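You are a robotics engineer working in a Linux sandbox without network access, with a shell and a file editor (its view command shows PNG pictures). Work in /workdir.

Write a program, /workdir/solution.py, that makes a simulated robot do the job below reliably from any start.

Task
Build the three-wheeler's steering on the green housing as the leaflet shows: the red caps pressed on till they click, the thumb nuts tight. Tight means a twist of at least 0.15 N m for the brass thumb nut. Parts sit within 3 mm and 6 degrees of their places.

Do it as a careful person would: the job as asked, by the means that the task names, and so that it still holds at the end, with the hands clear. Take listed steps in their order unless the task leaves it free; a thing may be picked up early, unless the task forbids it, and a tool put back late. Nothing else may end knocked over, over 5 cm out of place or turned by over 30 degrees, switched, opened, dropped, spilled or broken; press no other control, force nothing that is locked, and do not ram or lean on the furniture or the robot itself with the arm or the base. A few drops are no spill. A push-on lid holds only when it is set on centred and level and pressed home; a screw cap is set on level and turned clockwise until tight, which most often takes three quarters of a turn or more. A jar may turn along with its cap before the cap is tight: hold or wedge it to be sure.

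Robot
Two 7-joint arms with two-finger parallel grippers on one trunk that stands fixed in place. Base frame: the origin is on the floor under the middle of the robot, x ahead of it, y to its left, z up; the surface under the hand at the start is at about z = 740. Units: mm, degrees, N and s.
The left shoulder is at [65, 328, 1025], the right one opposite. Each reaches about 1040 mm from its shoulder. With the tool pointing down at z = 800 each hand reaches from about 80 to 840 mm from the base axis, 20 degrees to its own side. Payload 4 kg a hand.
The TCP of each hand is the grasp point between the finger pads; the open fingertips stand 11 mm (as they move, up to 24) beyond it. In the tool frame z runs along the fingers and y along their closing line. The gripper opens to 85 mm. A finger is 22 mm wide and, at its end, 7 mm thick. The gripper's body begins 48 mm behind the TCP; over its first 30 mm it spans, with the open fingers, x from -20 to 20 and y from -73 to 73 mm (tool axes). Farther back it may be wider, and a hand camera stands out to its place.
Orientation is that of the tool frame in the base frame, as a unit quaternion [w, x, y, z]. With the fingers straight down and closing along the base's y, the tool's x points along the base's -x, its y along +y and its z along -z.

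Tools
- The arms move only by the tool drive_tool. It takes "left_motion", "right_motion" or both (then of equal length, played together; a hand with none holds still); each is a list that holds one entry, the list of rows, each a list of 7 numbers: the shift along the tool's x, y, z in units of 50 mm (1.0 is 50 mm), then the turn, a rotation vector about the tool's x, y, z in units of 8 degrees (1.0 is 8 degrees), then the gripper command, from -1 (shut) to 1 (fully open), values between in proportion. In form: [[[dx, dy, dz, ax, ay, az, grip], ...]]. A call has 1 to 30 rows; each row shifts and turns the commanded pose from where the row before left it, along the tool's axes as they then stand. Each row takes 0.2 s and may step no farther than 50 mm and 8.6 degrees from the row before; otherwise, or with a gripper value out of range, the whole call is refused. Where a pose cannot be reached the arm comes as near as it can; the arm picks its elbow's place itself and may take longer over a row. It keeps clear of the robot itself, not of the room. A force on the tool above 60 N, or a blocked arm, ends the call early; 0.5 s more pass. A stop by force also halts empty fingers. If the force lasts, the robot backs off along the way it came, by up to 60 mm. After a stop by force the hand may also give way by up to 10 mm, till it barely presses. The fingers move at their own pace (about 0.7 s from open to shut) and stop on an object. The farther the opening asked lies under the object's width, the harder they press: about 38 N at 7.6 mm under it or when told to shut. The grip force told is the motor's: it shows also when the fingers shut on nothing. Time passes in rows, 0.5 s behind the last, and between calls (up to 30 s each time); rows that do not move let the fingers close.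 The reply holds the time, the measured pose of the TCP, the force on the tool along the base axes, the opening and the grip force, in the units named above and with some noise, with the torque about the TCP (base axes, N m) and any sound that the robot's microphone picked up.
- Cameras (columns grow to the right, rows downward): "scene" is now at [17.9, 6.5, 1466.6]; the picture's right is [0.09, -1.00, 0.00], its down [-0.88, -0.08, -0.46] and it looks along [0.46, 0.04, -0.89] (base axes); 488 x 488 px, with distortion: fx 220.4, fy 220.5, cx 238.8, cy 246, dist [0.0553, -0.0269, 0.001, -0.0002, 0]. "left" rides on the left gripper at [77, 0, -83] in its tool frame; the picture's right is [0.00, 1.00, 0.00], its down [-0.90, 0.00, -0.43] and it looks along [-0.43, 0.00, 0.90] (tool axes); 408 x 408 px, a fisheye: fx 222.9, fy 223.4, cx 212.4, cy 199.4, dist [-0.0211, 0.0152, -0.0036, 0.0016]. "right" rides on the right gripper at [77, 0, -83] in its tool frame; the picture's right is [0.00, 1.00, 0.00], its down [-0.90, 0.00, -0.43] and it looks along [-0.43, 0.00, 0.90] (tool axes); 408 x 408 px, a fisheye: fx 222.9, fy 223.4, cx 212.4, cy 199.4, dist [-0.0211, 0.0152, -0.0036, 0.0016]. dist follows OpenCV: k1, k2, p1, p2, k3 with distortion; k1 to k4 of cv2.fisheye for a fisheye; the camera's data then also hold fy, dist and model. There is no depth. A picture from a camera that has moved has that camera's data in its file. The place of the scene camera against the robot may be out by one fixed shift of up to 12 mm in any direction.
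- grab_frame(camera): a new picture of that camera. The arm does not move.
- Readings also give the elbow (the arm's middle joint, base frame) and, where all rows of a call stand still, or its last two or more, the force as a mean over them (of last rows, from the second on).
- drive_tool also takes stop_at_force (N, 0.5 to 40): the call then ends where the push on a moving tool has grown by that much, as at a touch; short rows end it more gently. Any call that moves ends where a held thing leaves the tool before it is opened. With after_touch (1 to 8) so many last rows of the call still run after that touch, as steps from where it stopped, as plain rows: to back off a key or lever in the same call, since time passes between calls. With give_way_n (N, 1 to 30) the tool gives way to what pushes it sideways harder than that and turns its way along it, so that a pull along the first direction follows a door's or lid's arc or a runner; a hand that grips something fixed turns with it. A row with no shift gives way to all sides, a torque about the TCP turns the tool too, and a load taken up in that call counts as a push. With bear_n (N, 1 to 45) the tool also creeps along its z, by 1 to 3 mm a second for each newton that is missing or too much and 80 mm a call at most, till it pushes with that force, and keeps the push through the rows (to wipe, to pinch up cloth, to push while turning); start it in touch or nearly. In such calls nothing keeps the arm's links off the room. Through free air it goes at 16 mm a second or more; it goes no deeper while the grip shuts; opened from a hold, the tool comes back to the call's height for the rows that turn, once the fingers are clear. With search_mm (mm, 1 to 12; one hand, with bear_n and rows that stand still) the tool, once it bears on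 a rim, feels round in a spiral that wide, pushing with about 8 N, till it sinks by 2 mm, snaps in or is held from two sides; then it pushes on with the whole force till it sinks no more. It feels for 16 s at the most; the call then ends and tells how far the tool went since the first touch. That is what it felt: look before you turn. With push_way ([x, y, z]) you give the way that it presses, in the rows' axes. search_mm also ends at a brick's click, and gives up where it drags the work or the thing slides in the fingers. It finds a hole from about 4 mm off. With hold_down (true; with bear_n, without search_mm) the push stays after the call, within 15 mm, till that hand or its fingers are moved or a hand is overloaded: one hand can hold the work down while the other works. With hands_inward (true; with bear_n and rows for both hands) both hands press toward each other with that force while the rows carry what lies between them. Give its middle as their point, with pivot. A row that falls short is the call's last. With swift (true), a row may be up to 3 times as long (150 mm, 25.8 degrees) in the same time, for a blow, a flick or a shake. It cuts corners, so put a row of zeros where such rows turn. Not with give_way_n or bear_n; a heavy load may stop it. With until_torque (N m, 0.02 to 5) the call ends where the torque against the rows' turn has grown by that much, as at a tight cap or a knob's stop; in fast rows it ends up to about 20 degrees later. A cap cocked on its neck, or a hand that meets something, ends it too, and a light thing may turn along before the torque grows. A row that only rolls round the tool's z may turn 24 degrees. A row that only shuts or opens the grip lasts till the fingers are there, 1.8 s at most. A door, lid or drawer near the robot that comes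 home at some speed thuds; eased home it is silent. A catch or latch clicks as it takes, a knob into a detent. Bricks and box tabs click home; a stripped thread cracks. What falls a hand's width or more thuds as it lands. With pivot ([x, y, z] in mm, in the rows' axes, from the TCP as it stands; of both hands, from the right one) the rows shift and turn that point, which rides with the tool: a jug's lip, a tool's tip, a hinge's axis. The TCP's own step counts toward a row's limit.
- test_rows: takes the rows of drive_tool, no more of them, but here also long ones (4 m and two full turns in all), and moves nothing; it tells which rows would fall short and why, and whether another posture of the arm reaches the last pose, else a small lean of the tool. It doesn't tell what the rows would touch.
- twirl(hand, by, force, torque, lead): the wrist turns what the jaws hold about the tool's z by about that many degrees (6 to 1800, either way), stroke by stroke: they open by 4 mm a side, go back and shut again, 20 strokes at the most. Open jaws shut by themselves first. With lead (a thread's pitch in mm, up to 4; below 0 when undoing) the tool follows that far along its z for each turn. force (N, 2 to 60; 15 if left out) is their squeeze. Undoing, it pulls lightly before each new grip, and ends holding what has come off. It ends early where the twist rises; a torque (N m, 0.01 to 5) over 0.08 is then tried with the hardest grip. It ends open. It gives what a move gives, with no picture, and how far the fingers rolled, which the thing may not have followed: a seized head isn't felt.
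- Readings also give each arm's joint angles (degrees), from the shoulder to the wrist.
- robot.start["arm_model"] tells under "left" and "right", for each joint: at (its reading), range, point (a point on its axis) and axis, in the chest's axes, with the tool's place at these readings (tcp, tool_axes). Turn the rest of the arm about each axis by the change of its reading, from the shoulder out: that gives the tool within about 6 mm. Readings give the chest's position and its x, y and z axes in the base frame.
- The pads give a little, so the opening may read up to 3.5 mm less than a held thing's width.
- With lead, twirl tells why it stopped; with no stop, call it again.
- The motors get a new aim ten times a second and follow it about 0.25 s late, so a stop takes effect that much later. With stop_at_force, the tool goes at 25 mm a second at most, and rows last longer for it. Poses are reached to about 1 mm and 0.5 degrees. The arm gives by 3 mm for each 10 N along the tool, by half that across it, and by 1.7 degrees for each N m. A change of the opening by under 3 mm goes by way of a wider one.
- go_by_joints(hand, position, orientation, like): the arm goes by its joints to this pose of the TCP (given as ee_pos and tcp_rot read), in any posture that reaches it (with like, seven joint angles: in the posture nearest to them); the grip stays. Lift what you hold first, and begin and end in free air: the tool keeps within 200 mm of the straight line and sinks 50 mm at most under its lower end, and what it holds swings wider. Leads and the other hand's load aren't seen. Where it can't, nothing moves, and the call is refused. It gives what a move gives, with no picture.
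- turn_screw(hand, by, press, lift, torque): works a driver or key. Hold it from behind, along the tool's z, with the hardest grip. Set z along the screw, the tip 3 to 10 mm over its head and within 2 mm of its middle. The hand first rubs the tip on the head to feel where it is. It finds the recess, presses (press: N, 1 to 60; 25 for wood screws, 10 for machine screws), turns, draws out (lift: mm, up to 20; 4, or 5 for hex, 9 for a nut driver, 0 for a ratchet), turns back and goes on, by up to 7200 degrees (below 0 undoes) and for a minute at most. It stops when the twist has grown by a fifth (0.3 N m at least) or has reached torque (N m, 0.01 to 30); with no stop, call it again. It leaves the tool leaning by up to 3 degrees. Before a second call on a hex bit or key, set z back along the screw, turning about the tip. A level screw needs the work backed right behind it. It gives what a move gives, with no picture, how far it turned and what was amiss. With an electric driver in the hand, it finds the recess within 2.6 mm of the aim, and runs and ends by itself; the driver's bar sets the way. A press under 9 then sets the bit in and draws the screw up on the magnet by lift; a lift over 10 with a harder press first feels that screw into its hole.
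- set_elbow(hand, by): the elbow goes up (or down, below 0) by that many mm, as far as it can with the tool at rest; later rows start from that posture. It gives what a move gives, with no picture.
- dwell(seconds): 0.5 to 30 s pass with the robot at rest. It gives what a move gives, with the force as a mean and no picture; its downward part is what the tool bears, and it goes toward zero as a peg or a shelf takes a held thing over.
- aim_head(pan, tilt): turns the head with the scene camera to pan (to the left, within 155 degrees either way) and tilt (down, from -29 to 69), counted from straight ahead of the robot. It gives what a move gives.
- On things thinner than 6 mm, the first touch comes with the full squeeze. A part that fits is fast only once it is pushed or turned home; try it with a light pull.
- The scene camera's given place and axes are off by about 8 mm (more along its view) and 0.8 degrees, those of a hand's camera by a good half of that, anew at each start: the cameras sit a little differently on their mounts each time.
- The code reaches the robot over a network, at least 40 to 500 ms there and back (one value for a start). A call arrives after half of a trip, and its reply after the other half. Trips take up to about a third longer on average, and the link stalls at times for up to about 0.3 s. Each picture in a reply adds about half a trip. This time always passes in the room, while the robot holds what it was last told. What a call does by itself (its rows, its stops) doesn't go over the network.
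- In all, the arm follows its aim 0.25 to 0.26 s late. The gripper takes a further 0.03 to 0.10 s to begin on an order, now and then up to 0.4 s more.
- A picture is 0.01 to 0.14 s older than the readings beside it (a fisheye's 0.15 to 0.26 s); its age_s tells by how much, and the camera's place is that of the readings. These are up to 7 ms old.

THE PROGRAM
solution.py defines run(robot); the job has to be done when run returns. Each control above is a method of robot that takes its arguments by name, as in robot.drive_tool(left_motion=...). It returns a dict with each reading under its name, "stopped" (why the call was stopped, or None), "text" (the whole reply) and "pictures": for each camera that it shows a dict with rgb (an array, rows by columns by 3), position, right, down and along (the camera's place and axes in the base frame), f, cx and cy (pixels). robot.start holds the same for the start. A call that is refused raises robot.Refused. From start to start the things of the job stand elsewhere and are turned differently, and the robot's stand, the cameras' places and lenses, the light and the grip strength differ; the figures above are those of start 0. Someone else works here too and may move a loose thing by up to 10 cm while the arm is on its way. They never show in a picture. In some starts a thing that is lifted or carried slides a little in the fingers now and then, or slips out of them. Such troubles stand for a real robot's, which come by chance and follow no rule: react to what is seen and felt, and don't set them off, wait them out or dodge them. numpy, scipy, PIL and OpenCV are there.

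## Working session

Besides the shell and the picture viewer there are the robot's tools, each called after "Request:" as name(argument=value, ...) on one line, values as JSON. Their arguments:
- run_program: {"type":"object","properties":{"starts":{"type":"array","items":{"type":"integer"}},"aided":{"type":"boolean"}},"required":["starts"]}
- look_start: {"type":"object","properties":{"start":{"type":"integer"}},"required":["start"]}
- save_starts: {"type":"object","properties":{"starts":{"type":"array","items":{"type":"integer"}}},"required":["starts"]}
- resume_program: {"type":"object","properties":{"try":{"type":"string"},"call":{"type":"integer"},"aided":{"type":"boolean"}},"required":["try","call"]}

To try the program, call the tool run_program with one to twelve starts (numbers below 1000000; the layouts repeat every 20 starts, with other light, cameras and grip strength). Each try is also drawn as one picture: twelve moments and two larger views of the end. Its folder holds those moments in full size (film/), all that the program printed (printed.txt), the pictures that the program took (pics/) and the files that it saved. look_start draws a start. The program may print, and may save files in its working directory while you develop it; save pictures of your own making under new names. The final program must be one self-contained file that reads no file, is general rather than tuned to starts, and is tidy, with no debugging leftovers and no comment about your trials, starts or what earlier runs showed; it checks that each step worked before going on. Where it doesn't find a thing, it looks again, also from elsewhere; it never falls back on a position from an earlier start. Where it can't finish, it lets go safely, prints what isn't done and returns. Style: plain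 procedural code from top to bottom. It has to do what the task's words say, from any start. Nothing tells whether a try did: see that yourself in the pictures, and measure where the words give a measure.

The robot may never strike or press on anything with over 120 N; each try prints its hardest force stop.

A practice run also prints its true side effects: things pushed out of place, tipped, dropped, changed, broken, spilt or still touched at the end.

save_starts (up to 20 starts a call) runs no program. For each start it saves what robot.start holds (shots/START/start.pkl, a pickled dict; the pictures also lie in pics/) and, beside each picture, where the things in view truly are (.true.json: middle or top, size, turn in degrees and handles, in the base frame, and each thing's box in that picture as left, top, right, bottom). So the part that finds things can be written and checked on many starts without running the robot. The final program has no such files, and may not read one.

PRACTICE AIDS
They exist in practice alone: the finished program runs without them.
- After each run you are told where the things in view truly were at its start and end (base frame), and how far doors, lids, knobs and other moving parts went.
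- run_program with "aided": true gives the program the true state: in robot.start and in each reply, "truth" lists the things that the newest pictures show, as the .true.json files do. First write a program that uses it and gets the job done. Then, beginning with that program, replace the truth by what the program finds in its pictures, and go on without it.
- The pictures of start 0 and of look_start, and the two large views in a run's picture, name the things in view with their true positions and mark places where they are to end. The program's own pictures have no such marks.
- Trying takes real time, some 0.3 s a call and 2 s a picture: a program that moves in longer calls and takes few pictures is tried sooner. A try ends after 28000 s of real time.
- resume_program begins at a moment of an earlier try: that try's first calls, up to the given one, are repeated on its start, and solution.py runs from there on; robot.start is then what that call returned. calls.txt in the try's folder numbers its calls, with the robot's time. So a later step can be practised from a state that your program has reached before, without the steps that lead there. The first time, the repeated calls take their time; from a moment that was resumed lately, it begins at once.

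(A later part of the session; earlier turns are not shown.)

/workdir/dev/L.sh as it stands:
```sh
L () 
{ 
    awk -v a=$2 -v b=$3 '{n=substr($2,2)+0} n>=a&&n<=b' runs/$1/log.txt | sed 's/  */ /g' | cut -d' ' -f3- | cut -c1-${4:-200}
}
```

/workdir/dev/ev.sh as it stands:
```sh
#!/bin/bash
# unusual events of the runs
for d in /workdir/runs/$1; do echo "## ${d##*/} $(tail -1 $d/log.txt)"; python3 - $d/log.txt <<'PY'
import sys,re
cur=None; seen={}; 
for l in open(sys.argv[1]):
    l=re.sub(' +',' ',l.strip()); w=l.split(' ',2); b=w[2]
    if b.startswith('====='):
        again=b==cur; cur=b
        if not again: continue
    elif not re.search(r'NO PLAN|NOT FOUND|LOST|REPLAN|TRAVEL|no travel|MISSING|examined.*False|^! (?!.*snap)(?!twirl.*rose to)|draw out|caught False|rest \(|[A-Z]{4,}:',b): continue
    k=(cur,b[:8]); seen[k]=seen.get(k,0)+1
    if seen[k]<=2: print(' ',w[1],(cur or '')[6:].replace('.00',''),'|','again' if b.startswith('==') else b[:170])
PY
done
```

Request:
run_program(starts=[132,140,141,142,143,144,145,146,147,148,149,150])

```text
start 132: the program ran to its end; ended at 1701 s after 709 calls; force stops 0; side effects: none; picture: runs/030_start132/film.png
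truly, at the start (base frame, mm): white nylon bush middle [516.0, 181.0, 762.0], turned -90.0 degrees; pink wheel knuckle middle [616.0, 159.0, 782.0], turned -57.0 degrees; yellow return block middle [509.0, 357.0, 760.0], turned 4.0 degrees; white nylon bush middle [516.0, -209.0, 762.0], turned -90.0 degrees; pink wheel knuckle middle [881.0, -252.0, 770.0], turned -32.0 degrees; yellow return block middle [678.0, -94.0, 760.0], turned -179.0 degrees; silver track rod middle [689.0, 339.0, 769.0], turned -124.0 degrees; blue clamp plate middle [726.0, -119.0, 766.0], turned -90.0 degrees; orange reflector middle [611.0, -320.0, 766.0], turned 178.0 degrees; red push-on cap middle [516.0, 241.0, 766.0], turned 90.0 degrees; brass thumb nut middle [516.0, 301.0, 766.0], turned 90.0 degrees; red push-on cap middle [516.0, -269.0, 766.0], turned 90.0 degrees; brass thumb nut middle [516.0, -329.0, 766.0], turned 90.0 degrees; green steering housing middle [588.0, -14.0, 811.0], turned -90.0 degrees; steering board middle [616.0, -14.0, 776.0], turned -90.0 degrees
truly, at the end (base frame, mm): pink wheel knuckle middle [583.0, 79.0, 807.0], turned -90.0 degrees; yellow return block middle [536.0, 5.0, 800.0], turned -90.0 degrees; pink wheel knuckle middle [582.0, -106.0, 807.0], turned -90.0 degrees; yellow return block middle [536.0, -31.0, 800.0], turned -90.0 degrees; silver track rod middle [536.0, -13.0, 813.0], turned -90.0 degrees; blue clamp plate middle [585.0, -13.0, 825.0], turned -91.0 degrees; orange reflector middle [508.0, -13.0, 806.0], turned 90.0 degrees; red push-on cap middle [537.0, 56.0, 821.0], turned 104.0 degrees; brass thumb nut middle [586.0, 19.0, 835.0], turned 64.0 degrees; red push-on cap middle [535.0, -82.0, 821.0], turned 176.0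 degrees; brass thumb nut middle [586.0, -45.0, 835.0], turned 62.0 degrees
The steering is built.

start 140: the program ran to its end; ended at 1809 s after 742 calls; force stops 0; side effects: none; picture: runs/030_start140/film.png
truly, at the start (base frame, mm): white nylon bush middle [566.0, 331.0, 762.0], turned -90.0 degrees; pink wheel knuckle middle [792.0, 595.0, 770.0], turned -103.0 degrees; yellow return block middle [847.0, 374.0, 748.0], turned -150.0 degrees; white nylon bush middle [566.0, -59.0, 762.0], turned -90.0 degrees; pink wheel knuckle middle [496.0, -316.0, 772.0], turned 120.0 degrees; yellow return block middle [709.0, 6.0, 760.0], turned 58.0 degrees; silver track rod middle [683.0, 276.0, 769.0], turned -13.0 degrees; blue clamp plate middle [776.0, 31.0, 766.0], turned -90.0 degrees; red push-on cap middle [566.0, 391.0, 766.0], turned 90.0 degrees; brass thumb nut middle [566.0, 451.0, 766.0], turned 90.0 degrees; red push-on cap middle [566.0, -119.0, 766.0], turned 90.0 degrees; brass thumb nut middle [566.0, -179.0, 766.0], turned 90.0 degrees; green steering housing middle [638.0, 136.0, 811.0], turned -90.0 degrees; steering board middle [666.0, 136.0, 776.0], turned -90.0 degrees
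truly, at the end (base frame, mm): pink wheel knuckle middle [632.0, 228.0, 807.0], turned -89.0 degrees; yellow return block middle [586.0, 153.0, 800.0], turned -89.0 degrees; pink wheel knuckle middle [633.0, 43.0, 807.0], turned -89.0 degrees; yellow return block middle [586.0, 117.0, 800.0], turned 90.0 degrees; silver track rod middle [586.0, 135.0, 813.0], turned 90.0 degrees; blue clamp plate middle [636.0, 136.0, 825.0], turned -89.0 degrees; orange reflector middle [559.0, 135.0, 806.0], turned 91.0 degrees; red push-on cap middle [585.0, 204.0, 821.0], turned 94.0 degrees; brass thumb nut middle [636.0, 168.0, 835.0], turned 78.0 degrees; red push-on cap middle [586.0, 66.0, 821.0], turned 142.0 degrees; brass thumb nut middle [636.0, 104.0, 835.0], turned -29.0 degrees; red towel middle [475.0, -609.0, 759.0], its own corners [[379.0, -660.0, 758.0], [404.0, -528.0, 743.0], [414.0, -531.0, 758.0], [499.0, -681.0, 781.0]], 29% lying open; green steering housing middle [637.0, 136.0, 811.0], turned -90.0 degrees
The steering is built.

start 141: the program ran to its end; ended at 1654 s after 648 calls; force stops 0; side effects: none; picture: runs/030_start141/film.png
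truly, at the start (base frame, mm): white nylon bush middle [616.0, 231.0, 762.0], turned -90.0 degrees; pink wheel knuckle middle [560.0, 181.0, 777.0], turned -11.0 degrees; yellow return block middle [637.0, -68.0, 760.0], turned -149.0 degrees; white nylon bush middle [616.0, -159.0, 762.0], turned -90.0 degrees; pink wheel knuckle middle [701.0, -277.0, 782.0], turned 12.0 degrees; yellow return block middle [518.0, -259.0, 748.0], turned -56.0 degrees; silver track rod middle [826.0, 141.0, 772.0], turned -90.0 degrees; blue clamp plate middle [826.0, -69.0, 766.0], turned -90.0 degrees; orange reflector middle [700.0, -178.0, 766.0], turned -179.0 degrees; red push-on cap middle [616.0, 291.0, 766.0], turned 90.0 degrees; brass thumb nut middle [616.0, 351.0, 766.0], turned 90.0 degrees; red push-on cap middle [616.0, -219.0, 766.0], turned 90.0 degrees; brass thumb nut middle [616.0, -279.0, 766.0], turned 90.0 degrees; green steering housing middle [687.0, 36.0, 811.0], turned -90.0 degrees; steering board middle [716.0, 36.0, 776.0], turned -90.0 degrees
truly, at the end (base frame, mm): pink wheel knuckle middle [683.0, 129.0, 807.0], turned -91.0 degrees; yellow return block middle [636.0, 55.0, 800.0], turned 90.0 degrees; pink wheel knuckle middle [682.0, -56.0, 807.0], turned -90.0 degrees; yellow return block middle [636.0, 19.0, 800.0], turned -90.0 degrees; silver track rod middle [636.0, 37.0, 813.0], turned -90.0 degrees; blue clamp plate middle [686.0, 36.0, 825.0], turned -90.0 degrees; orange reflector middle [608.0, 37.0, 806.0], turned 90.0 degrees; red push-on cap middle [636.0, 105.0, 821.0], turned 101.0 degrees; brass thumb nut middle [686.0, 68.0, 835.0], turned 53.0 degrees; red push-on cap middle [636.0, -32.0, 821.0], turned 161.0 degrees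; brass thumb nut middle [686.0, 4.0, 835.0], turned -5.0 degrees
The steering is built.

start 142: the program ran to its end; ended at 1729 s after 754 calls; force stops 0; side effects: none; picture: runs/030_start142/film.png
truly, at the start (base frame, mm): white nylon bush middle [566.0, 231.0, 762.0], turned -90.0 degrees; pink wheel knuckle middle [796.0, 519.0, 769.0], turned -2.0 degrees; yellow return block middle [524.0, 124.0, 760.0], turned -66.0 degrees; white nylon bush middle [566.0, -159.0, 762.0], turned -90.0 degrees; pink wheel knuckle middle [693.0, -305.0, 782.0], turned -7.0 degrees; yellow return block middle [628.0, -281.0, 760.0], turned -90.0 degrees; silver track rod middle [621.0, 457.0, 750.0], turned -18.0 degrees; blue clamp plate middle [776.0, -69.0, 766.0], turned -90.0 degrees; orange reflector middle [470.0, -15.0, 754.0], turned -177.0 degrees; red push-on cap middle [566.0, 291.0, 766.0], turned 90.0 degrees; brass thumb nut middle [566.0, 351.0, 766.0], turned 90.0 degrees; red push-on cap middle [566.0, -219.0, 766.0], turned 90.0 degrees; brass thumb nut middle [566.0, -279.0, 766.0], turned 90.0 degrees; green steering housing middle [637.0, 36.0, 811.0], turned -90.0 degrees; steering board middle [666.0, 36.0, 776.0], turned -90.0 degrees
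truly, at the end (base frame, mm): pink wheel knuckle middle [634.0, 129.0, 807.0], turned -91.0 degrees; yellow return block middle [587.0, 55.0, 800.0], turned -91.0 degrees; pink wheel knuckle middle [632.0, -56.0, 807.0], turned -90.0 degrees; yellow return block middle [586.0, 18.0, 800.0], turned 89.0 degrees; silver track rod middle [586.0, 37.0, 813.0], turned -91.0 degrees; blue clamp plate middle [636.0, 37.0, 825.0], turned -90.0 degrees; orange reflector middle [559.0, 37.0, 806.0], turned -91.0 degrees; red push-on cap middle [587.0, 106.0, 821.0], turned 102.0 degrees; brass thumb nut middle [636.0, 68.0, 835.0], turned 75.0 degrees; red push-on cap middle [585.0, -32.0, 821.0], turned 171.0 degrees; brass thumb nut middle [636.0, 4.0, 835.0], turned 15.0 degrees
The steering is built.

start 143: the program ran to its end; ended at 1515 s after 631 calls; force stops 0; side effects: none; picture: runs/030_start143/film.png
truly, at the start (base frame, mm): white nylon bush middle [516.0, 281.0, 762.0], turned -90.0 degrees; pink wheel knuckle middle [742.0, 431.0, 777.0], turned -180.0 degrees; yellow return block middle [672.0, 143.0, 760.0], turned 32.0 degrees; white nylon bush middle [516.0, -109.0, 762.0], turned -90.0 degrees; pink wheel knuckle middle [658.0, -205.0, 782.0], turned -63.0 degrees; yellow return block middle [658.0, 23.0, 760.0], turned -99.0 degrees; silver track rod middle [726.0, 191.0, 772.0], turned -90.0 degrees; blue clamp plate middle [726.0, -19.0, 766.0], turned -90.0 degrees; orange reflector middle [478.0, 110.0, 766.0], turned -92.0 degrees; red push-on cap middle [516.0, 341.0, 766.0], turned 90.0 degrees; brass thumb nut middle [516.0, 401.0, 766.0], turned 90.0 degrees; red push-on cap middle [516.0, -169.0, 766.0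], turned 90.0 degrees; brass thumb nut middle [516.0, -229.0, 766.0], turned 90.0 degrees; green steering housing middle [588.0, 86.0, 811.0], turned -90.0 degrees; steering board middle [616.0, 86.0, 776.0], turned -90.0 degrees
truly, at the end (base frame, mm): pink wheel knuckle middle [582.0, 178.0, 807.0], turned -90.0 degrees; yellow return block middle [536.0, 103.0, 800.0], turned 90.0 degrees; pink wheel knuckle middle [583.0, -7.0, 807.0], turned -89.0 degrees; yellow return block middle [535.0, 67.0, 800.0], turned -90.0 degrees; silver track rod middle [536.0, 86.0, 813.0], turned -90.0 degrees; blue clamp plate middle [586.0, 85.0, 825.0], turned -90.0 degrees; orange reflector middle [508.0, 86.0, 806.0], turned 90.0 degrees; red push-on cap middle [535.0, 154.0, 821.0], turned 92.0 degrees; brass thumb nut middle [586.0, 118.0, 835.0], turned 72.0 degrees; red push-on cap middle [536.0, 17.0, 821.0], turned 172.0 degrees; brass thumb nut middle [586.0, 54.0, 835.0], turned 64.0 degrees; green steering housing middle [587.0, 86.0, 811.0], turned -90.0 degrees; red towel middle [425.0, -659.0, 759.0], its own corners [[329.0, -710.0, 758.0], [354.0, -578.0, 743.0], [364.0, -581.0, 758.0], [449.0, -731.0, 781.0]], 29% lying open; steering board middle [616.0, 86.0, 776.0], turned -90.0 degrees
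The steering is built.

start 144: the program ran to its end; ended at 1439 s after 624 calls; force stops 0; side effects: none; picture: runs/030_start144/film.png
truly, at the start (base frame, mm): white nylon bush middle [516.0, 281.0, 762.0], turned -90.0 degrees; pink wheel knuckle middle [830.0, 401.0, 770.0], turned -12.0 degrees; yellow return block middle [558.0, 461.0, 760.0], turned 40.0 degrees; white nylon bush middle [516.0, -109.0, 762.0], turned -90.0 degrees; pink wheel knuckle middle [622.0, -276.0, 782.0], turned 131.0 degrees; yellow return block middle [468.0, -148.0, 760.0], turned -31.0 degrees; silver track rod middle [577.0, 264.0, 769.0], turned -106.0 degrees; blue clamp plate middle [726.0, -19.0, 766.0], turned -90.0 degrees; orange reflector middle [609.0, -71.0, 766.0], turned -171.0 degrees; red push-on cap middle [516.0, 341.0, 766.0], turned 90.0 degrees; brass thumb nut middle [516.0, 401.0, 766.0], turned 90.0 degrees; red push-on cap middle [516.0, -169.0, 766.0], turned 90.0 degrees; brass thumb nut middle [516.0, -229.0, 766.0], turned 90.0 degrees; green steering housing middle [588.0, 86.0, 811.0], turned -90.0 degrees; steering board middle [616.0, 86.0, 776.0], turned -90.0 degrees
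truly, at the end (base frame, mm): pink wheel knuckle middle [582.0, 179.0, 807.0], turned -90.0 degrees; yellow return block middle [536.0, 104.0, 800.0], turned -90.0 degrees; pink wheel knuckle middle [583.0, -6.0, 807.0], turned -89.0 degrees; yellow return block middle [536.0, 68.0, 800.0], turned 90.0 degrees; silver track rod middle [536.0, 86.0, 813.0], turned 90.0 degrees; blue clamp plate middle [586.0, 87.0, 825.0], turned -90.0 degrees; orange reflector middle [508.0, 86.0, 806.0], turned -90.0 degrees; red push-on cap middle [536.0, 155.0, 821.0], turned 93.0 degrees; brass thumb nut middle [586.0, 118.0, 835.0], turned 61.0 degrees; red push-on cap middle [536.0, 17.0, 821.0], turned 161.0 degrees; brass thumb nut middle [586.0, 54.0, 835.0], turned 53.0 degrees; green steering housing middle [588.0, 86.0, 811.0], turned -90.0 degrees; red towel middle [425.0, -659.0, 759.0], its own corners [[329.0, -710.0, 758.0], [354.0, -578.0, 743.0], [364.0, -581.0, 758.0], [449.0, -731.0, 781.0]], 29% lying open; steering board middle [616.0, 86.0, 776.0], turned -90.0 degrees
The steering is built.

start 145: the program ran to its end; ended at 1517 s after 598 calls; force stops 0; side effects: none; picture: runs/030_start145/film.png
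truly, at the start (base frame, mm): white nylon bush middle [516.0, 231.0, 762.0], turned -90.0 degrees; pink wheel knuckle middle [701.0, 503.0, 770.0], turned 65.0 degrees; yellow return block middle [478.0, 195.0, 760.0], turned 24.0 degrees; white nylon bush middle [516.0, -159.0, 762.0], turned -90.0 degrees; pink wheel knuckle middle [881.0, -199.0, 777.0], turned 90.0 degrees; yellow return block middle [664.0, 147.0, 760.0], turned -102.0 degrees; silver track rod middle [655.0, 252.0, 769.0], turned 2.0 degrees; blue clamp plate middle [726.0, -69.0, 766.0], turned -90.0 degrees; orange reflector middle [658.0, -14.0, 766.0], turned -85.0 degrees; red push-on cap middle [516.0, 291.0, 766.0], turned 90.0 degrees; brass thumb nut middle [516.0, 351.0, 766.0], turned 90.0 degrees; red push-on cap middle [516.0, -219.0, 766.0], turned 90.0 degrees; brass thumb nut middle [516.0, -279.0, 766.0], turned 90.0 degrees; green steering housing middle [587.0, 36.0, 811.0], turned -90.0 degrees; steering board middle [616.0, 36.0, 776.0], turned -90.0 degrees
truly, at the end (base frame, mm): pink wheel knuckle middle [583.0, 129.0, 807.0], turned -91.0 degrees; yellow return block middle [536.0, 55.0, 800.0], turned 90.0 degrees; pink wheel knuckle middle [582.0, -56.0, 807.0], turned -90.0 degrees; yellow return block middle [536.0, 19.0, 800.0], turned -91.0 degrees; silver track rod middle [536.0, 37.0, 813.0], turned -91.0 degrees; blue clamp plate middle [586.0, 36.0, 825.0], turned -91.0 degrees; orange reflector middle [508.0, 37.0, 806.0], turned -91.0 degrees; red push-on cap middle [537.0, 105.0, 821.0], turned 108.0 degrees; brass thumb nut middle [586.0, 68.0, 835.0], turned 64.0 degrees; red push-on cap middle [535.0, -32.0, 821.0], turned 170.0 degrees;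 brass thumb nut middle [586.0, 4.0, 835.0], turned 69.0 degrees; green steering housing middle [587.0, 36.0, 811.0], turned -91.0 degrees; red towel middle [425.0, -709.0, 759.0], its own corners [[329.0, -760.0, 758.0], [354.0, -628.0, 743.0], [364.0, -631.0, 758.0], [449.0, -780.0, 781.0]], 29% lying open
The steering is built.

start 146: the program ran to its end; ended at 1473 s after 631 calls; force stops 0; side effects: none; picture: runs/030_start146/film.png
truly, at the start (base frame, mm): white nylon bush middle [516.0, 281.0, 762.0], turned -90.0 degrees; pink wheel knuckle middle [636.0, 421.0, 782.0], turned 18.0 degrees; yellow return block middle [676.0, 3.0, 760.0], turned 6.0 degrees; white nylon bush middle [516.0, -109.0, 762.0], turned -90.0 degrees; pink wheel knuckle middle [624.0, -179.0, 782.0], turned 81.0 degrees; yellow return block middle [678.0, 153.0, 760.0], turned -27.0 degrees; silver track rod middle [726.0, 191.0, 772.0], turned -90.0 degrees; blue clamp plate middle [726.0, -19.0, 766.0], turned -90.0 degrees; orange reflector middle [605.0, -23.0, 766.0], turned -138.0 degrees; red push-on cap middle [516.0, 341.0, 766.0], turned 90.0 degrees; brass thumb nut middle [516.0, 401.0, 766.0], turned 90.0 degrees; red push-on cap middle [516.0, -169.0, 766.0], turned 90.0 degrees; brass thumb nut middle [516.0, -229.0, 766.0], turned 90.0 degrees; green steering housing middle [587.0, 86.0, 811.0], turned -90.0 degrees; steering board middle [616.0, 86.0, 776.0], turned -90.0 degrees
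truly, at the end (base frame, mm): pink wheel knuckle middle [581.0, 179.0, 807.0], turned -89.0 degrees; yellow return block middle [536.0, 67.0, 800.0], turned 91.0 degrees; pink wheel knuckle middle [584.0, -6.0, 807.0], turned -89.0 degrees; yellow return block middle [536.0, 103.0, 800.0], turned 91.0 degrees; silver track rod middle [536.0, 85.0, 813.0], turned -89.0 degrees; blue clamp plate middle [586.0, 87.0, 825.0], turned -89.0 degrees; orange reflector middle [508.0, 85.0, 806.0], turned -89.0 degrees; red push-on cap middle [535.0, 154.0, 821.0], turned 94.0 degrees; brass thumb nut middle [586.0, 118.0, 835.0], turned 26.0 degrees; red push-on cap middle [537.0, 17.0, 821.0], turned 162.0 degrees; brass thumb nut middle [586.0, 54.0, 835.0], turned 50.0 degrees; green steering housing middle [587.0, 86.0, 811.0], turned -89.0 degrees; red towel middle [425.0, -659.0, 759.0], its own corners [[329.0, -710.0, 758.0], [354.0, -578.0, 743.0], [364.0, -581.0, 758.0], [449.0, -730.0, 781.0]], 29% lying open; steering board middle [616.0, 86.0, 776.0], turned -90.0 degrees
The steering is built.

start 147: the program ran to its end; ended at 1499 s after 619 calls; force stops 0; side effects: none; picture: runs/030_start147/film.png
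truly, at the start (base frame, mm): white nylon bush middle [516.0, 231.0, 762.0], turned -90.0 degrees; pink wheel knuckle middle [629.0, 496.0, 770.0], turned 145.0 degrees; yellow return block middle [707.0, 255.0, 760.0], turned 13.0 degrees; white nylon bush middle [516.0, -159.0, 762.0], turned -90.0 degrees; pink wheel knuckle middle [711.0, -317.0, 782.0], turned 73.0 degrees; yellow return block middle [637.0, -137.0, 760.0], turned -45.0 degrees; silver track rod middle [726.0, 141.0, 772.0], turned -90.0 degrees; blue clamp plate middle [726.0, -69.0, 766.0], turned -90.0 degrees; orange reflector middle [428.0, -280.0, 754.0], turned 7.0 degrees; red push-on cap middle [516.0, 291.0, 766.0], turned 90.0 degrees; brass thumb nut middle [516.0, 351.0, 766.0], turned 90.0 degrees; red push-on cap middle [516.0, -219.0, 766.0], turned 90.0 degrees; brass thumb nut middle [516.0, -279.0, 766.0], turned 90.0 degrees; green steering housing middle [588.0, 36.0, 811.0], turned -90.0 degrees; steering board middle [616.0, 36.0, 776.0], turned -90.0 degrees
truly, at the end (base frame, mm): pink wheel knuckle middle [582.0, 129.0, 807.0], turned -90.0 degrees; yellow return block middle [536.0, 54.0, 800.0], turned 90.0 degrees; pink wheel knuckle middle [583.0, -56.0, 807.0], turned -89.0 degrees; yellow return block middle [536.0, 18.0, 800.0], turned -90.0 degrees; silver track rod middle [536.0, 36.0, 813.0], turned -90.0 degrees; blue clamp plate middle [585.0, 37.0, 825.0], turned -90.0 degrees; orange reflector middle [508.0, 36.0, 806.0], turned -90.0 degrees; red push-on cap middle [536.0, 105.0, 821.0], turned 108.0 degrees; brass thumb nut middle [586.0, 68.0, 835.0], turned 65.0 degrees; red push-on cap middle [536.0, -33.0, 821.0], turned 168.0 degrees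; brass thumb nut middle [586.0, 4.0, 835.0], turned 66.0 degrees; green steering housing middle [587.0, 36.0, 811.0], turned -90.0 degrees; red towel middle [425.0, -709.0, 759.0], its own corners [[329.0, -760.0, 758.0], [354.0, -628.0, 743.0], [364.0, -631.0, 758.0], [449.0, -781.0, 781.0]], 29% lying open
The steering is built.

start 148: the program ran to its end; ended at 2364 s after 1222 calls; force stops 0; side effects: none; picture: runs/030_start148/film.png
truly, at the start (base frame, mm): white nylon bush middle [516.0, 281.0, 762.0], turned -90.0 degrees; pink wheel knuckle middle [646.0, 303.0, 782.0], turned -11.0 degrees; yellow return block middle [724.0, 446.0, 760.0], turned 115.0 degrees; white nylon bush middle [516.0, -109.0, 762.0], turned -90.0 degrees; pink wheel knuckle middle [768.0, -277.0, 776.0], turned 39.0 degrees; yellow return block middle [653.0, -28.0, 760.0], turned -16.0 degrees; silver track rod middle [727.0, 211.0, 770.0], turned 66.0 degrees; blue clamp plate middle [726.0, -19.0, 766.0], turned -90.0 degrees; orange reflector middle [497.0, 8.0, 766.0], turned -170.0 degrees; red push-on cap middle [516.0, 341.0, 766.0], turned 90.0 degrees; brass thumb nut middle [516.0, 401.0, 766.0], turned 90.0 degrees; red push-on cap middle [516.0, -169.0, 766.0], turned 90.0 degrees; brass thumb nut middle [516.0, -229.0, 766.0], turned 90.0 degrees; green steering housing middle [587.0, 86.0, 811.0], turned -90.0 degrees; steering board middle [616.0, 86.0, 776.0], turned -90.0 degrees
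truly, at the end (base frame, mm): white nylon bush middle [583.0, 158.0, 798.0], turned -67.0 degrees; pink wheel knuckle middle [599.0, 177.0, 812.0], turned -139.0 degrees; yellow return block middle [542.0, 102.0, 802.0], turned 98.0 degrees; white nylon bush middle [603.0, 24.0, 799.0], turned -16.0 degrees; pink wheel knuckle middle [599.0, -1.0, 812.0], turned -89.0 degrees; yellow return block middle [547.0, 67.0, 802.0], turned 98.0 degrees; silver track rod middle [727.0, 211.0, 770.0], turned 66.0 degrees; blue clamp plate middle [727.0, -19.0, 766.0], turned -90.0 degrees; orange reflector middle [516.0, 81.0, 807.0], turned -82.0 degrees; red push-on cap middle [516.0, 341.0, 766.0], turned 90.0 degrees; brass thumb nut middle [516.0, 401.0, 766.0], turned 90.0 degrees; red push-on cap middle [517.0, -169.0, 766.0], turned 90.0 degrees; brass thumb nut middle [517.0, -229.0, 766.0], turned 90.0 degrees; green steering housing middle [594.0, 91.0, 816.0], turned -82.0 degrees; red towel middle [425.0, -659.0, 759.0], its own corners [[329.0, -710.0, 758.0], [354.0, -578.0, 743.0], [364.0, -581.0, 758.0], [449.0, -730.0, 781.0]], 29% lying open; steering board middle [616.0, 86.0, 776.0], turned -90.0 degrees
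Not fitted: bush, knuckle, knuckle, rod, cap, cap, plate, nut, nut

start 149: the program ran to its end; ended at 1621 s after 705 calls; force stops 0; side effects: none; picture: runs/030_start149/film.png
truly, at the start (base frame, mm): white nylon bush middle [516.0, 131.0, 762.0], turned -90.0 degrees; pink wheel knuckle middle [574.0, 444.0, 770.0], turned -13.0 degrees; yellow return block middle [449.0, 195.0, 748.0], turned -7.0 degrees; white nylon bush middle [516.0, -259.0, 762.0], turned -90.0 degrees; pink wheel knuckle middle [727.0, -389.0, 782.0], turned -168.0 degrees; yellow return block middle [565.0, -233.0, 760.0], turned 47.0 degrees; silver track rod middle [658.0, 139.0, 769.0], turned 166.0 degrees; blue clamp plate middle [726.0, -169.0, 766.0], turned -90.0 degrees; orange reflector middle [648.0, -142.0, 766.0], turned 71.0 degrees; red push-on cap middle [516.0, 191.0, 766.0], turned 90.0 degrees; brass thumb nut middle [516.0, 251.0, 766.0], turned 90.0 degrees; red push-on cap middle [516.0, -319.0, 766.0], turned 90.0 degrees; brass thumb nut middle [516.0, -379.0, 766.0], turned 90.0 degrees; green steering housing middle [588.0, -64.0, 811.0], turned -90.0 degrees; steering board middle [616.0, -64.0, 776.0], turned -90.0 degrees
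truly, at the end (base frame, mm): pink wheel knuckle middle [581.0, 29.0, 807.0], turned -89.0 degrees; yellow return block middle [536.0, -46.0, 800.0], turned -89.0 degrees; pink wheel knuckle middle [584.0, -156.0, 807.0], turned -89.0 degrees; yellow return block middle [536.0, -83.0, 800.0], turned 91.0 degrees; silver track rod middle [536.0, -64.0, 813.0], turned 91.0 degrees; blue clamp plate middle [586.0, -63.0, 825.0], turned 90.0 degrees; orange reflector middle [509.0, -65.0, 806.0], turned 91.0 degrees; red push-on cap middle [535.0, 4.0, 821.0], turned 113.0 degrees; brass thumb nut middle [586.0, -32.0, 835.0], turned 69.0 degrees; red push-on cap middle [537.0, -133.0, 821.0], turned 168.0 degrees; brass thumb nut middle [586.0, -96.0, 835.0], turned 57.0 degrees; green steering housing middle [588.0, -64.0, 811.0], turned -89.0 degrees
The steering is built.

start 150: the program ran to its end; ended at 1748 s after 687 calls; force stops 0; side effects: none; picture: runs/030_start150/film.png
truly, at the start (base frame, mm): white nylon bush middle [516.0, 231.0, 762.0], turned -90.0 degrees; pink wheel knuckle middle [457.0, 246.0, 777.0], turned -2.0 degrees; yellow return block middle [635.0, 147.0, 760.0], turned 95.0 degrees; white nylon bush middle [516.0, -159.0, 762.0], turned -90.0 degrees; pink wheel knuckle middle [835.0, -224.0, 770.0], turned -5.0 degrees; yellow return block middle [452.0, -12.0, 748.0], turned 79.0 degrees; silver track rod middle [708.0, 219.0, 770.0], turned -84.0 degrees; blue clamp plate middle [726.0, -69.0, 766.0], turned -90.0 degrees; orange reflector middle [668.0, 80.0, 766.0], turned -14.0 degrees; red push-on cap middle [516.0, 291.0, 766.0], turned 90.0 degrees; brass thumb nut middle [516.0, 351.0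, 766.0], turned 90.0 degrees; red push-on cap middle [516.0, -219.0, 766.0], turned 90.0 degrees; brass thumb nut middle [516.0, -279.0, 766.0], turned 90.0 degrees; green steering housing middle [587.0, 36.0, 811.0], turned -90.0 degrees; steering board middle [616.0, 36.0, 776.0], turned -90.0 degrees
truly, at the end (base frame, mm): pink wheel knuckle middle [582.0, 129.0, 807.0], turned -90.0 degrees; yellow return block middle [536.0, 55.0, 800.0], turned 90.0 degrees; pink wheel knuckle middle [583.0, -56.0, 807.0], turned -89.0 degrees; yellow return block middle [536.0, 18.0, 800.0], turned 90.0 degrees; silver track rod middle [536.0, 36.0, 813.0], turned -90.0 degrees; blue clamp plate middle [587.0, 37.0, 825.0], turned -90.0 degrees; orange reflector middle [509.0, 37.0, 806.0], turned 90.0 degrees; red push-on cap middle [536.0, 105.0, 821.0], turned 99.0 degrees; brass thumb nut middle [586.0, 69.0, 835.0], turned 70.0 degrees; red push-on cap middle [536.0, -32.0, 821.0], turned 162.0 degrees; brass thumb nut middle [586.0, 5.0, 835.0], turned 60.0 degrees; green steering housing middle [588.0, 37.0, 811.0], turned -90.0 degrees; red towel middle [425.0, -709.0, 759.0], its own corners [[329.0, -760.0, 758.0], [354.0, -628.0, 743.0], [364.0, -631.0, 758.0], [449.0, -780.0, 781.0]], 29% lying open
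The steering is built.
```

```bash
cd /workdir; dev/ev.sh '030_start148' | cut -c1-210 | head -70
```

```text
## 030_start148  2363.7 #1222 END cpu 109.68
  #68 reflector 0 | draw out [-10. 0. 0.]
  #319 knuckle -68 | REPLAN False (0.07 True)
  #330 knuckle -68 | HOUSING: 0.68 0.68 [-2.9 -4.2 0. 0. 0. 3.2]
  #330 knuckle -68 | HOUSING: 0.68 0.79 [-2.9 -3.3 -0.3 0.5 1.2 3. ]
  #353 knuckle -68 | DOUBT: knuckle False
  #353 knuckle 68 | RESEAT: -90.59 -6.68 4.68
  #378 knuckle 68 | HOUSING: 0.57 0.57 [-2.2 -2.8 0. 0. 0. 2.9]
  #378 knuckle 68 | HOUSING: 0.57 0.70 [-1.9 -2.8 1.4 0.1 2.2 3.1]
  #420 knuckle 68 | draw out [ 8.7 -5. 0. ]
  #495 knuckle 68 | DOUBT: reflector False
  #504 knuckle 68 | DOUBT: block False
  #511 knuckle 68 | DOUBT: block False
  #517 knuckle 68 | DOUBT: knuckle False
  #517 reflector 0 | RESEAT: -89.46 -7.45 4.70
  #541 reflector 0 | HOUSING: 0.02 0.15 [ 26.5 5.4 0. 0. 0. -19.4]
  #541 reflector 0 | HOUSING: 0.15 0.15 [ 25.4 5.5 0.9 -0.3 -0.8 -19.8]
  #595 reflector 0 | again
  #595 reflector 0 | CLEAR: block
  #601 reflector 0 | MOVE left 26 plain cost 5.02 stand 0 tool [-0. 0. -1.] rest ([-175. -100. -44.] [0. 0. 1.])
  #618 reflector 0 | examined reflector [-64.5 -20.5 13.7] False
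  #628 reflector 0 | SEARCH: left overview [(np.float64(0.83), array([-78.8, 4.8, 15.5]))]
  #673 reflector 0 | DOUBT: bush False
  #692 block 18 | HOUSING: 0.73 0.73 [13.4 4. 4.4 -0.2 -2.9 19.2]
  #692 block 18 | HOUSING: 0.73 0.75 [13.4 3.7 4.3 -0.9 -3.1 19.3]
  #753 block -18 | HOUSING: 0.74 0.74 [14.8 4.1 4.4 -0.2 -2.9 19.7]
  #753 block -18 | HOUSING: 0.74 0.75 [14.6 4.1 4.8 -0.4 -3.1 19.7]
  #764 bush -68 | examined bush [ 35.4 -61.2 5. ] False
  #774 bush -68 | SEARCH: left overview [(0, array([106.8, 267.1, 8. ])), (np.float64(0.44), array([ 6.2, 11.5, 14.7])), (0, array([114.7, 65.4, -36.3])), (0, array([253.9, 200.8, -46.4]))
  #786 bush -68 | examined bush [ 6.2 11.5 14.7] False
  #808 bush -68 | SEARCH: right overview [(np.float64(0.45), array([ 109.4, -452.3, -39.1])), (np.float64(0.61), array([ 42.3, -65.4, 34. ])), (np.float64(0.52), array([ 43.1, -526.3, -51.
  #915 bush -68 | NOT FOUND
  #915 bush -68 | again
  #1070 bush -68 | NOT FOUND
  #1070 bush -68 | again
  #1124 bush -68 | TRAVEL FAILED [ 48.2 -204.5 46.1] [ 0.5 0.5 -0.7] 1.87 0.21 [-22.4 52.7 44.2 107.6 11.6 -2.4 116.9] [ 5.9 42.7 0. 108.4 101.2 29.8 42.6]
```

View /workdir/runs/030_start148/film.png

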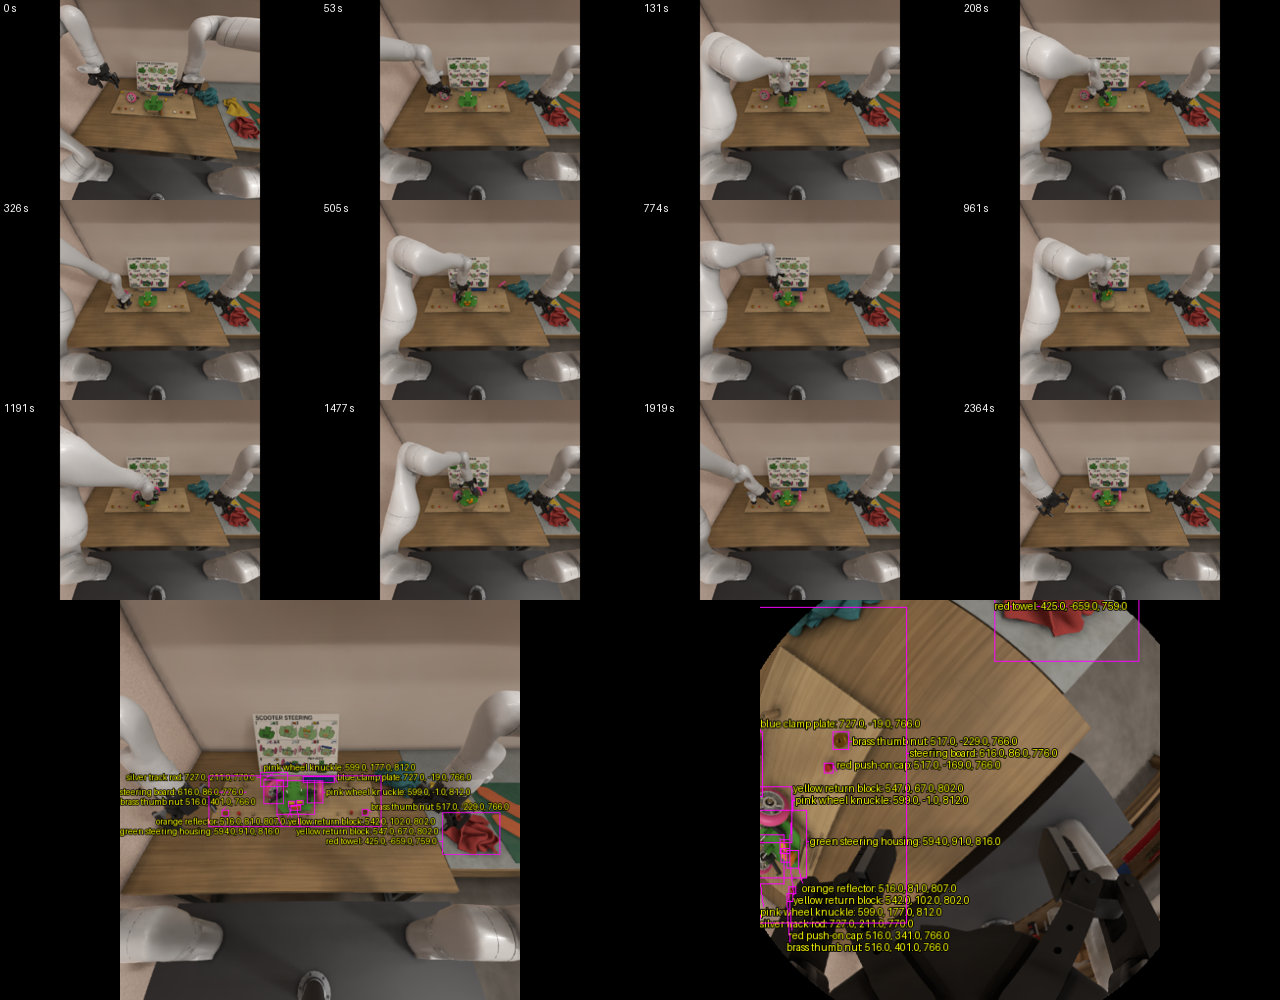

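```bash
cd /workdir && source dev/L.sh; L 030_start148 268 545 190 | grep -v -E "^ ?(examined|elbow)"
```

```text
#272 gripped 23.90 38.64 [-1.5 0.2 0.4]
#274 hold 0.77 78.53 [-1.1 0.6 -2.7 -0.1 -2.2 -0.7] slid 0.86 99.97 [-0.1 -0.1 -4.4 0.9 0.5 -0.4]
#276 housing 0.77 74.20 [0.3 0.1 0. 0. 0. 0.6]
#276 hold 0.73 75.79 [ 0.8 -0.3 -1.2 0.7 2.1 0.4] slid 0.75 80.33 [ 1. -0.5 -1.7 0.8 2.8 0.5]
#282 lowered [-0.2 -1.1 -1.1 0.2 0. -0.1] [-0.6, -0.1, -1.8] False
#291 elbow -5.40 434.18
#292 housing 0.80 259.50 [0.3 0. 0. 0. 0. 0.2]
#292 sits 0.67 215.80 [-0.5 -0.7 -0.6 -1.6 0.7 0. ]
#292 ? knuckle [-3.9 92.3 14.8] tilt 2 [-0. -0. 1.]
#292 checkpoint 6
#292 ===== knuckle -68.00
#301 examined knuckle [ 195.4 -346.9 -7. ] True
#301 ? knuckle [ 181.3 -362.2 -15. ] tilt 32 [ 0.4 -0.4 0.8]
#301 MOVE right 24 deep cost 1.56 stand 12 tool [ 0.2 0.4 -0.9] rest None
#304 recheck 0.69 62.86 [ 0.8 -0.1 0. ]
#317 gripped 24.00 30.18 [-1.3 -0.9 -0.1]
#319 hold 0.83 100.08 [-0.7 1. -2.1 -0.5 -2.7 0.1] slid 0.84 101.86 [-0.6 1.1 -2.3 -0.6 -2.8 -0. ]
#319 REPLAN False (0.07 True)
#321 housing 0.88 88.74 [ 0.1 -0.8 0. 0. 0. -0. ]
#321 hold 0.22 -36.94 [-3.6 -1.3 0. 0.4 -0.4 -1.6] slid 0.52 21.56 [-14.8 1.8 15.6 -1.2 -12.1 -1.3]
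#327 lowered [-4.1 2.5 29.4 0.1 0.7 0.5] [-4.5, 0.2, -1.4] True
#330 HOUSING: 0.68 0.68 [-2.9 -4.2 0. 0. 0. 3.2]
#330 HOUSING: 0.68 0.79 [-2.9 -3.3 -0.3 0.5 1.2 3. ]
#330 housing 0.68 45.47 [-2.8 -3.8 0. 0. 0. 2.9]
#330 hold 0.76 58.96 [-5.3 -2.9 -1.6 2.7 -1.8 1.4] slid 0.77 61.36 [-5.4 -2.9 -1.8 2.6 -3.3 1.4]
#336 lowered [ 0.4 -0.4 40.9 0. 0. -0.1] [0.7, 0.4, 0.6] True
#337 searched [ 0.4 -0.2 1.5 0.2 0.6 1.1]
#342 elbow -15.80 845.98
#347 HOUSING: 0.62 0.61 [-2.9 -2.9 0. 0. 0. 2.8]
#347 HOUSING: 0.62 0.86 [-2.6 -2.8 1.1 -0.2 2.4 2.9]
#347 housing 0.86 291.02 [-2.6 -2.8 1.1 -0.2 2.4 2.9]
#347 sits 0.66 208.40 [-0.5 0.5 -0.1 1.9 0.5 2. ]
#353 HOUSING: 0.74 0.74 [-3.1 -2.2 1.1 -0.2 2.4 2.9]
#353 HOUSING: 0.74 0.78 [-2.8 -2.4 1.6 -0. 2.8 3. ]
#353 housing 0.74 229.64 [-3.1 -2.2 1.1 -0.2 2.4 2.9]
#353 DOUBT: knuckle False
#353 ? knuckle [ -0.7 -94.8 16.5] tilt 3 [-0. 0. 1.]
#353 ===== knuckle 68.00
#353 RESEAT: -90.59 -6.68 4.68
#359 elbow -21.00 427.27
#373 elbow 17.50 478.28
#378 HOUSING: 0.57 0.57 [-2.2 -2.8 0. 0. 0. 2.9]
#378 HOUSING: 0.57 0.70 [-1.9 -2.8 1.4 0.1 2.2 3.1]
#378 housing 0.70 207.85 [-1.9 -2.8 1.4 0.1 2.2 3.1]
#381 elbow -8.80 420.33
#389 elbow 12.00 398.33
#399 elbow -12.30 438.50
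#406 elbow 16.70 418.83
#409 examined knuckle [33.7 94.2 14.6] True
#409 examined knuckle [ -8.7 113.3 5. ] True
#409 ? knuckle [13.2 82.7 16.2] tilt 5 [-0. -0.1 1. ]
#409 MOVE left 24 deep cost 0.01 stand 0 tool [-0.1 -0. -1. ] rest None
#411 recheck 0.78 74.21 [-0.2 0.1 0. ]
#420 gripped 24.00 24 [-0.2 -1.1 1.2]
#420 draw out [ 8.7 -5. 0. ]
#424 hold 0.61 43.44 [-1.3 -0.5 1.4 1.3 -1.6 0.1] slid 0.60 40.89 [ -8.4 -1.7 2.4 2.7 -29.2 0.9]
#426 HOUSING: 0.12 0.18 [ 9.4 11.6 1.4 0.2 2.2 -0.6]
#426 HOUSING: 0.12 0.17 [ 7.6 12. 1.7 0.3 2.2 -2.6]
#426 housing 0.12 -45.95 [-2.5 1. 1.4 0. 2.2 6.7]
#426 hold 0.63 48.59 [-3.2 0.5 -0. -0.3 -4.3 -0.4] slid 0.64 52.75 [ -5.4 0.3 -0. -0.1 -13. -0.3]
#432 lowered [-0.4 -0.7 24.2 -0.3 -0.7 0.1] [-0.4, -0.2, -4.9] True
#434 searched [ 3.8 -3. 11. -1.3 -1.7 3.1]
#436 HOUSING: 0.06 0.21 [-23.4 9.9 1.4 0.1 2.2 1.3]
#436 HOUSING: 0.21 0.20 [-18.2 10.2 1.4 0. 2.3 1. ]
#436 housing 0.21 -27.30 [-23.4 9.9 1.4 0.1 2.2 1.3]
#436 hold 0.62 44.78 [-2.5 -0.1 0.2 -0. -4.7 0.1] slid 0.68 54.60 [ -4.3 -0.3 0.1 0.2 -12.3 0.2]
#441 lowered [ 1.7 -0.5 24.6 -0.7 -1. -0.3] [0.5, 0.4, -1.2] True
#443 searched [ 4.4 0.7 9.3 -0.9 -1.2 3.6]
#445 HOUSING: 0.05 0.07 [-7.8 0.4 1.4 0.2 2.2 -5.4]
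#445 HOUSING: 0.05 0.07 [-7.4 2.7 1.5 0. 2.1 -7. ]
#445 housing 0.05 -57.38 [-1.8 -7.4 1.4 0.2 2.2 -0.3]
#445 hold 0.74 64.53 [-2.4 0.3 -0.9 -0.7 -7.3 -0. ] slid 0.74 65.13 [-2.5 0.3 -1. -0.7 -8.1 0. ]
#449 lowered [-1.7 0.3 9.5 -0.2 0.1 0. ] [-0.2, 0.5, -1.4] True
#451 searched [-2.5 -1.6 5.9 -0.6 -0.3 0.9]
#453 HOUSING: 0.07 0.28 [-22.2 19.9 1.4 0.2 2.2 -5.2]
#453 HOUSING: 0.28 0.25 [-4.3 19.2 1.6 0.2 2.1 -5.7]
#453 housing 0.28 -15.90 [-22.2 19.9 1.4 0.2 2.2 -5.2]
#453 hold 0.67 49.05 [-3.6 -0.4 -0.4 0.7 -7.2 0.2] slid 0.70 53.98 [ -4.5 -0.3 -0.7 0.4 -10.2 0.3]
#459 lowered [-0.3 -1.6 26.3 -0.3 -0.6 -0.1] [0.2, -0.3, -4.6] True
#461 searched [ 2.1 -0.9 11.2 -0.6 -1.2 3.2]
#463 HOUSING: 0.00 0.21 [21. -6.9 1.4 0.3 2.1 -8.5]
#463 HOUSING: 0.21 0.21 [21.3 -6.5 1.2 -0.4 2.4 -8.9]
#463 housing 0.21 -31.14 [21. -6.9 1.4 0.3 2.1 -8.5]
#463 hold 0.84 74.48 [-3.3 -0.1 -2.3 -0.3 -7.9 -0.3] slid 0.85 75.68 [-3.4 -0.1 -2.5 -0.3 -8.5 -0.3]
#469 lowered [-0.9 1. 8.1 -0.1 -0. 0.4] [0.3, -0.7, 1.2] True
#471 searched [ 2.9 1.9 3.8 -0.6 -0.5 3.5]
#473 caught True
#478 elbow 26.20 470.20
#483 HOUSING: 0.02 0.07 [ -3.1 9. 1.4 0.4 2.1 -15.7]
#483 HOUSING: 0.02 0.07 [ 1.9 7.4 1.4 -0.3 2.1 -15.6]
#483 housing 0.02 -242.01 [ 0. -4.3 1.4 0.1 2.2 4. ]
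#483 sits 0.62 182.57 [ 5.6 2. 9.6 -1.3 2.6 2. ]
#487 HOUSING: 0.02 0.07 [ 6.1 10.8 1.4 0.5 2.1 -19.3]
#487 HOUSING: 0.02 0.06 [ 11.7 10.9 3.2 0.5 1. -20.7]
#487 housing 0.02 -330.68 [-6.7 -4.3 1.4 0.1 2.2 3.6]
#487 sits 0.53 166.87 [ 5.6 1.8 10.6 -1.6 0.7 1.4]
#494 elbow -2.30 473.98
#495 HOUSING: 0.01 0.08 [ 31.3 5.1 1.4 0.5 2.1 -20. ]
#495 HOUSING: 0.01 0.09 [ 28.8 5.3 1.9 1.6 1.6 -19.6]
#495 housing 0.01 -268.70 [-1.8 -4.5 1.4 0.1 2.2 2.9]
#495 DOUBT: reflector False
#499 elbow 19.00 470.60
#504 HOUSING: 0.01 0.03 [ 8.1 14.2 1.4 0.3 2.2 -7.3]
#504 HOUSING: 0.01 0.03 [ 7.9 13.6 1.7 0.1 2. -10.3]
#504 housing 0.01 -280.63 [-3.2 -1.7 1.4 0. 2.2 5.2]
#504 DOUBT: block False
#511 HOUSING: 0.02 0.03 [-9.2 0.9 1.4 0.3 2.2 -7.3]
#511 HOUSING: 0.02 0.03 [-9.3 0.8 1.4 0.4 2.1 -7.2]
#511 housing 0.02 -283.96 [-3.6 -6.3 1.4 0.1 2.2 1.8]
#511 DOUBT: block False
#517 HOUSING: 0.03 0.05 [ 8.4 1.5 1.4 0.4 2.1 -11.4]
#517 HOUSING: 0.03 0.09 [ 3.2 6.1 2.9 0. 0.5 -15.1]
#517 housing 0.03 -262.52 [-0.6 -5.9 1.4 0.1 2.2 1.8]
#517 DOUBT: knuckle False
#517 ? knuckle [-4.6 91.5 27.7] tilt 3 [-0.1 -0. 1. ]
#517 ===== reflector 0.00
#517 RESEAT: -89.46 -7.45 4.70
#520 elbow -13.60 450.02
#533 elbow 25.10 516.49
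#536 elbow 21.20 493.96
#541 HOUSING: 0.02 0.15 [ 26.5 5.4 0. 0. 0. -19.4]
#541 HOUSING: 0.15 0.15 [ 25.4 5.5 0.9 -0.3 -0.8 -19.8]
#541 housing 0.15 -164.43 [ 26.5 5.4 0. 0. 0. -19.4]
```

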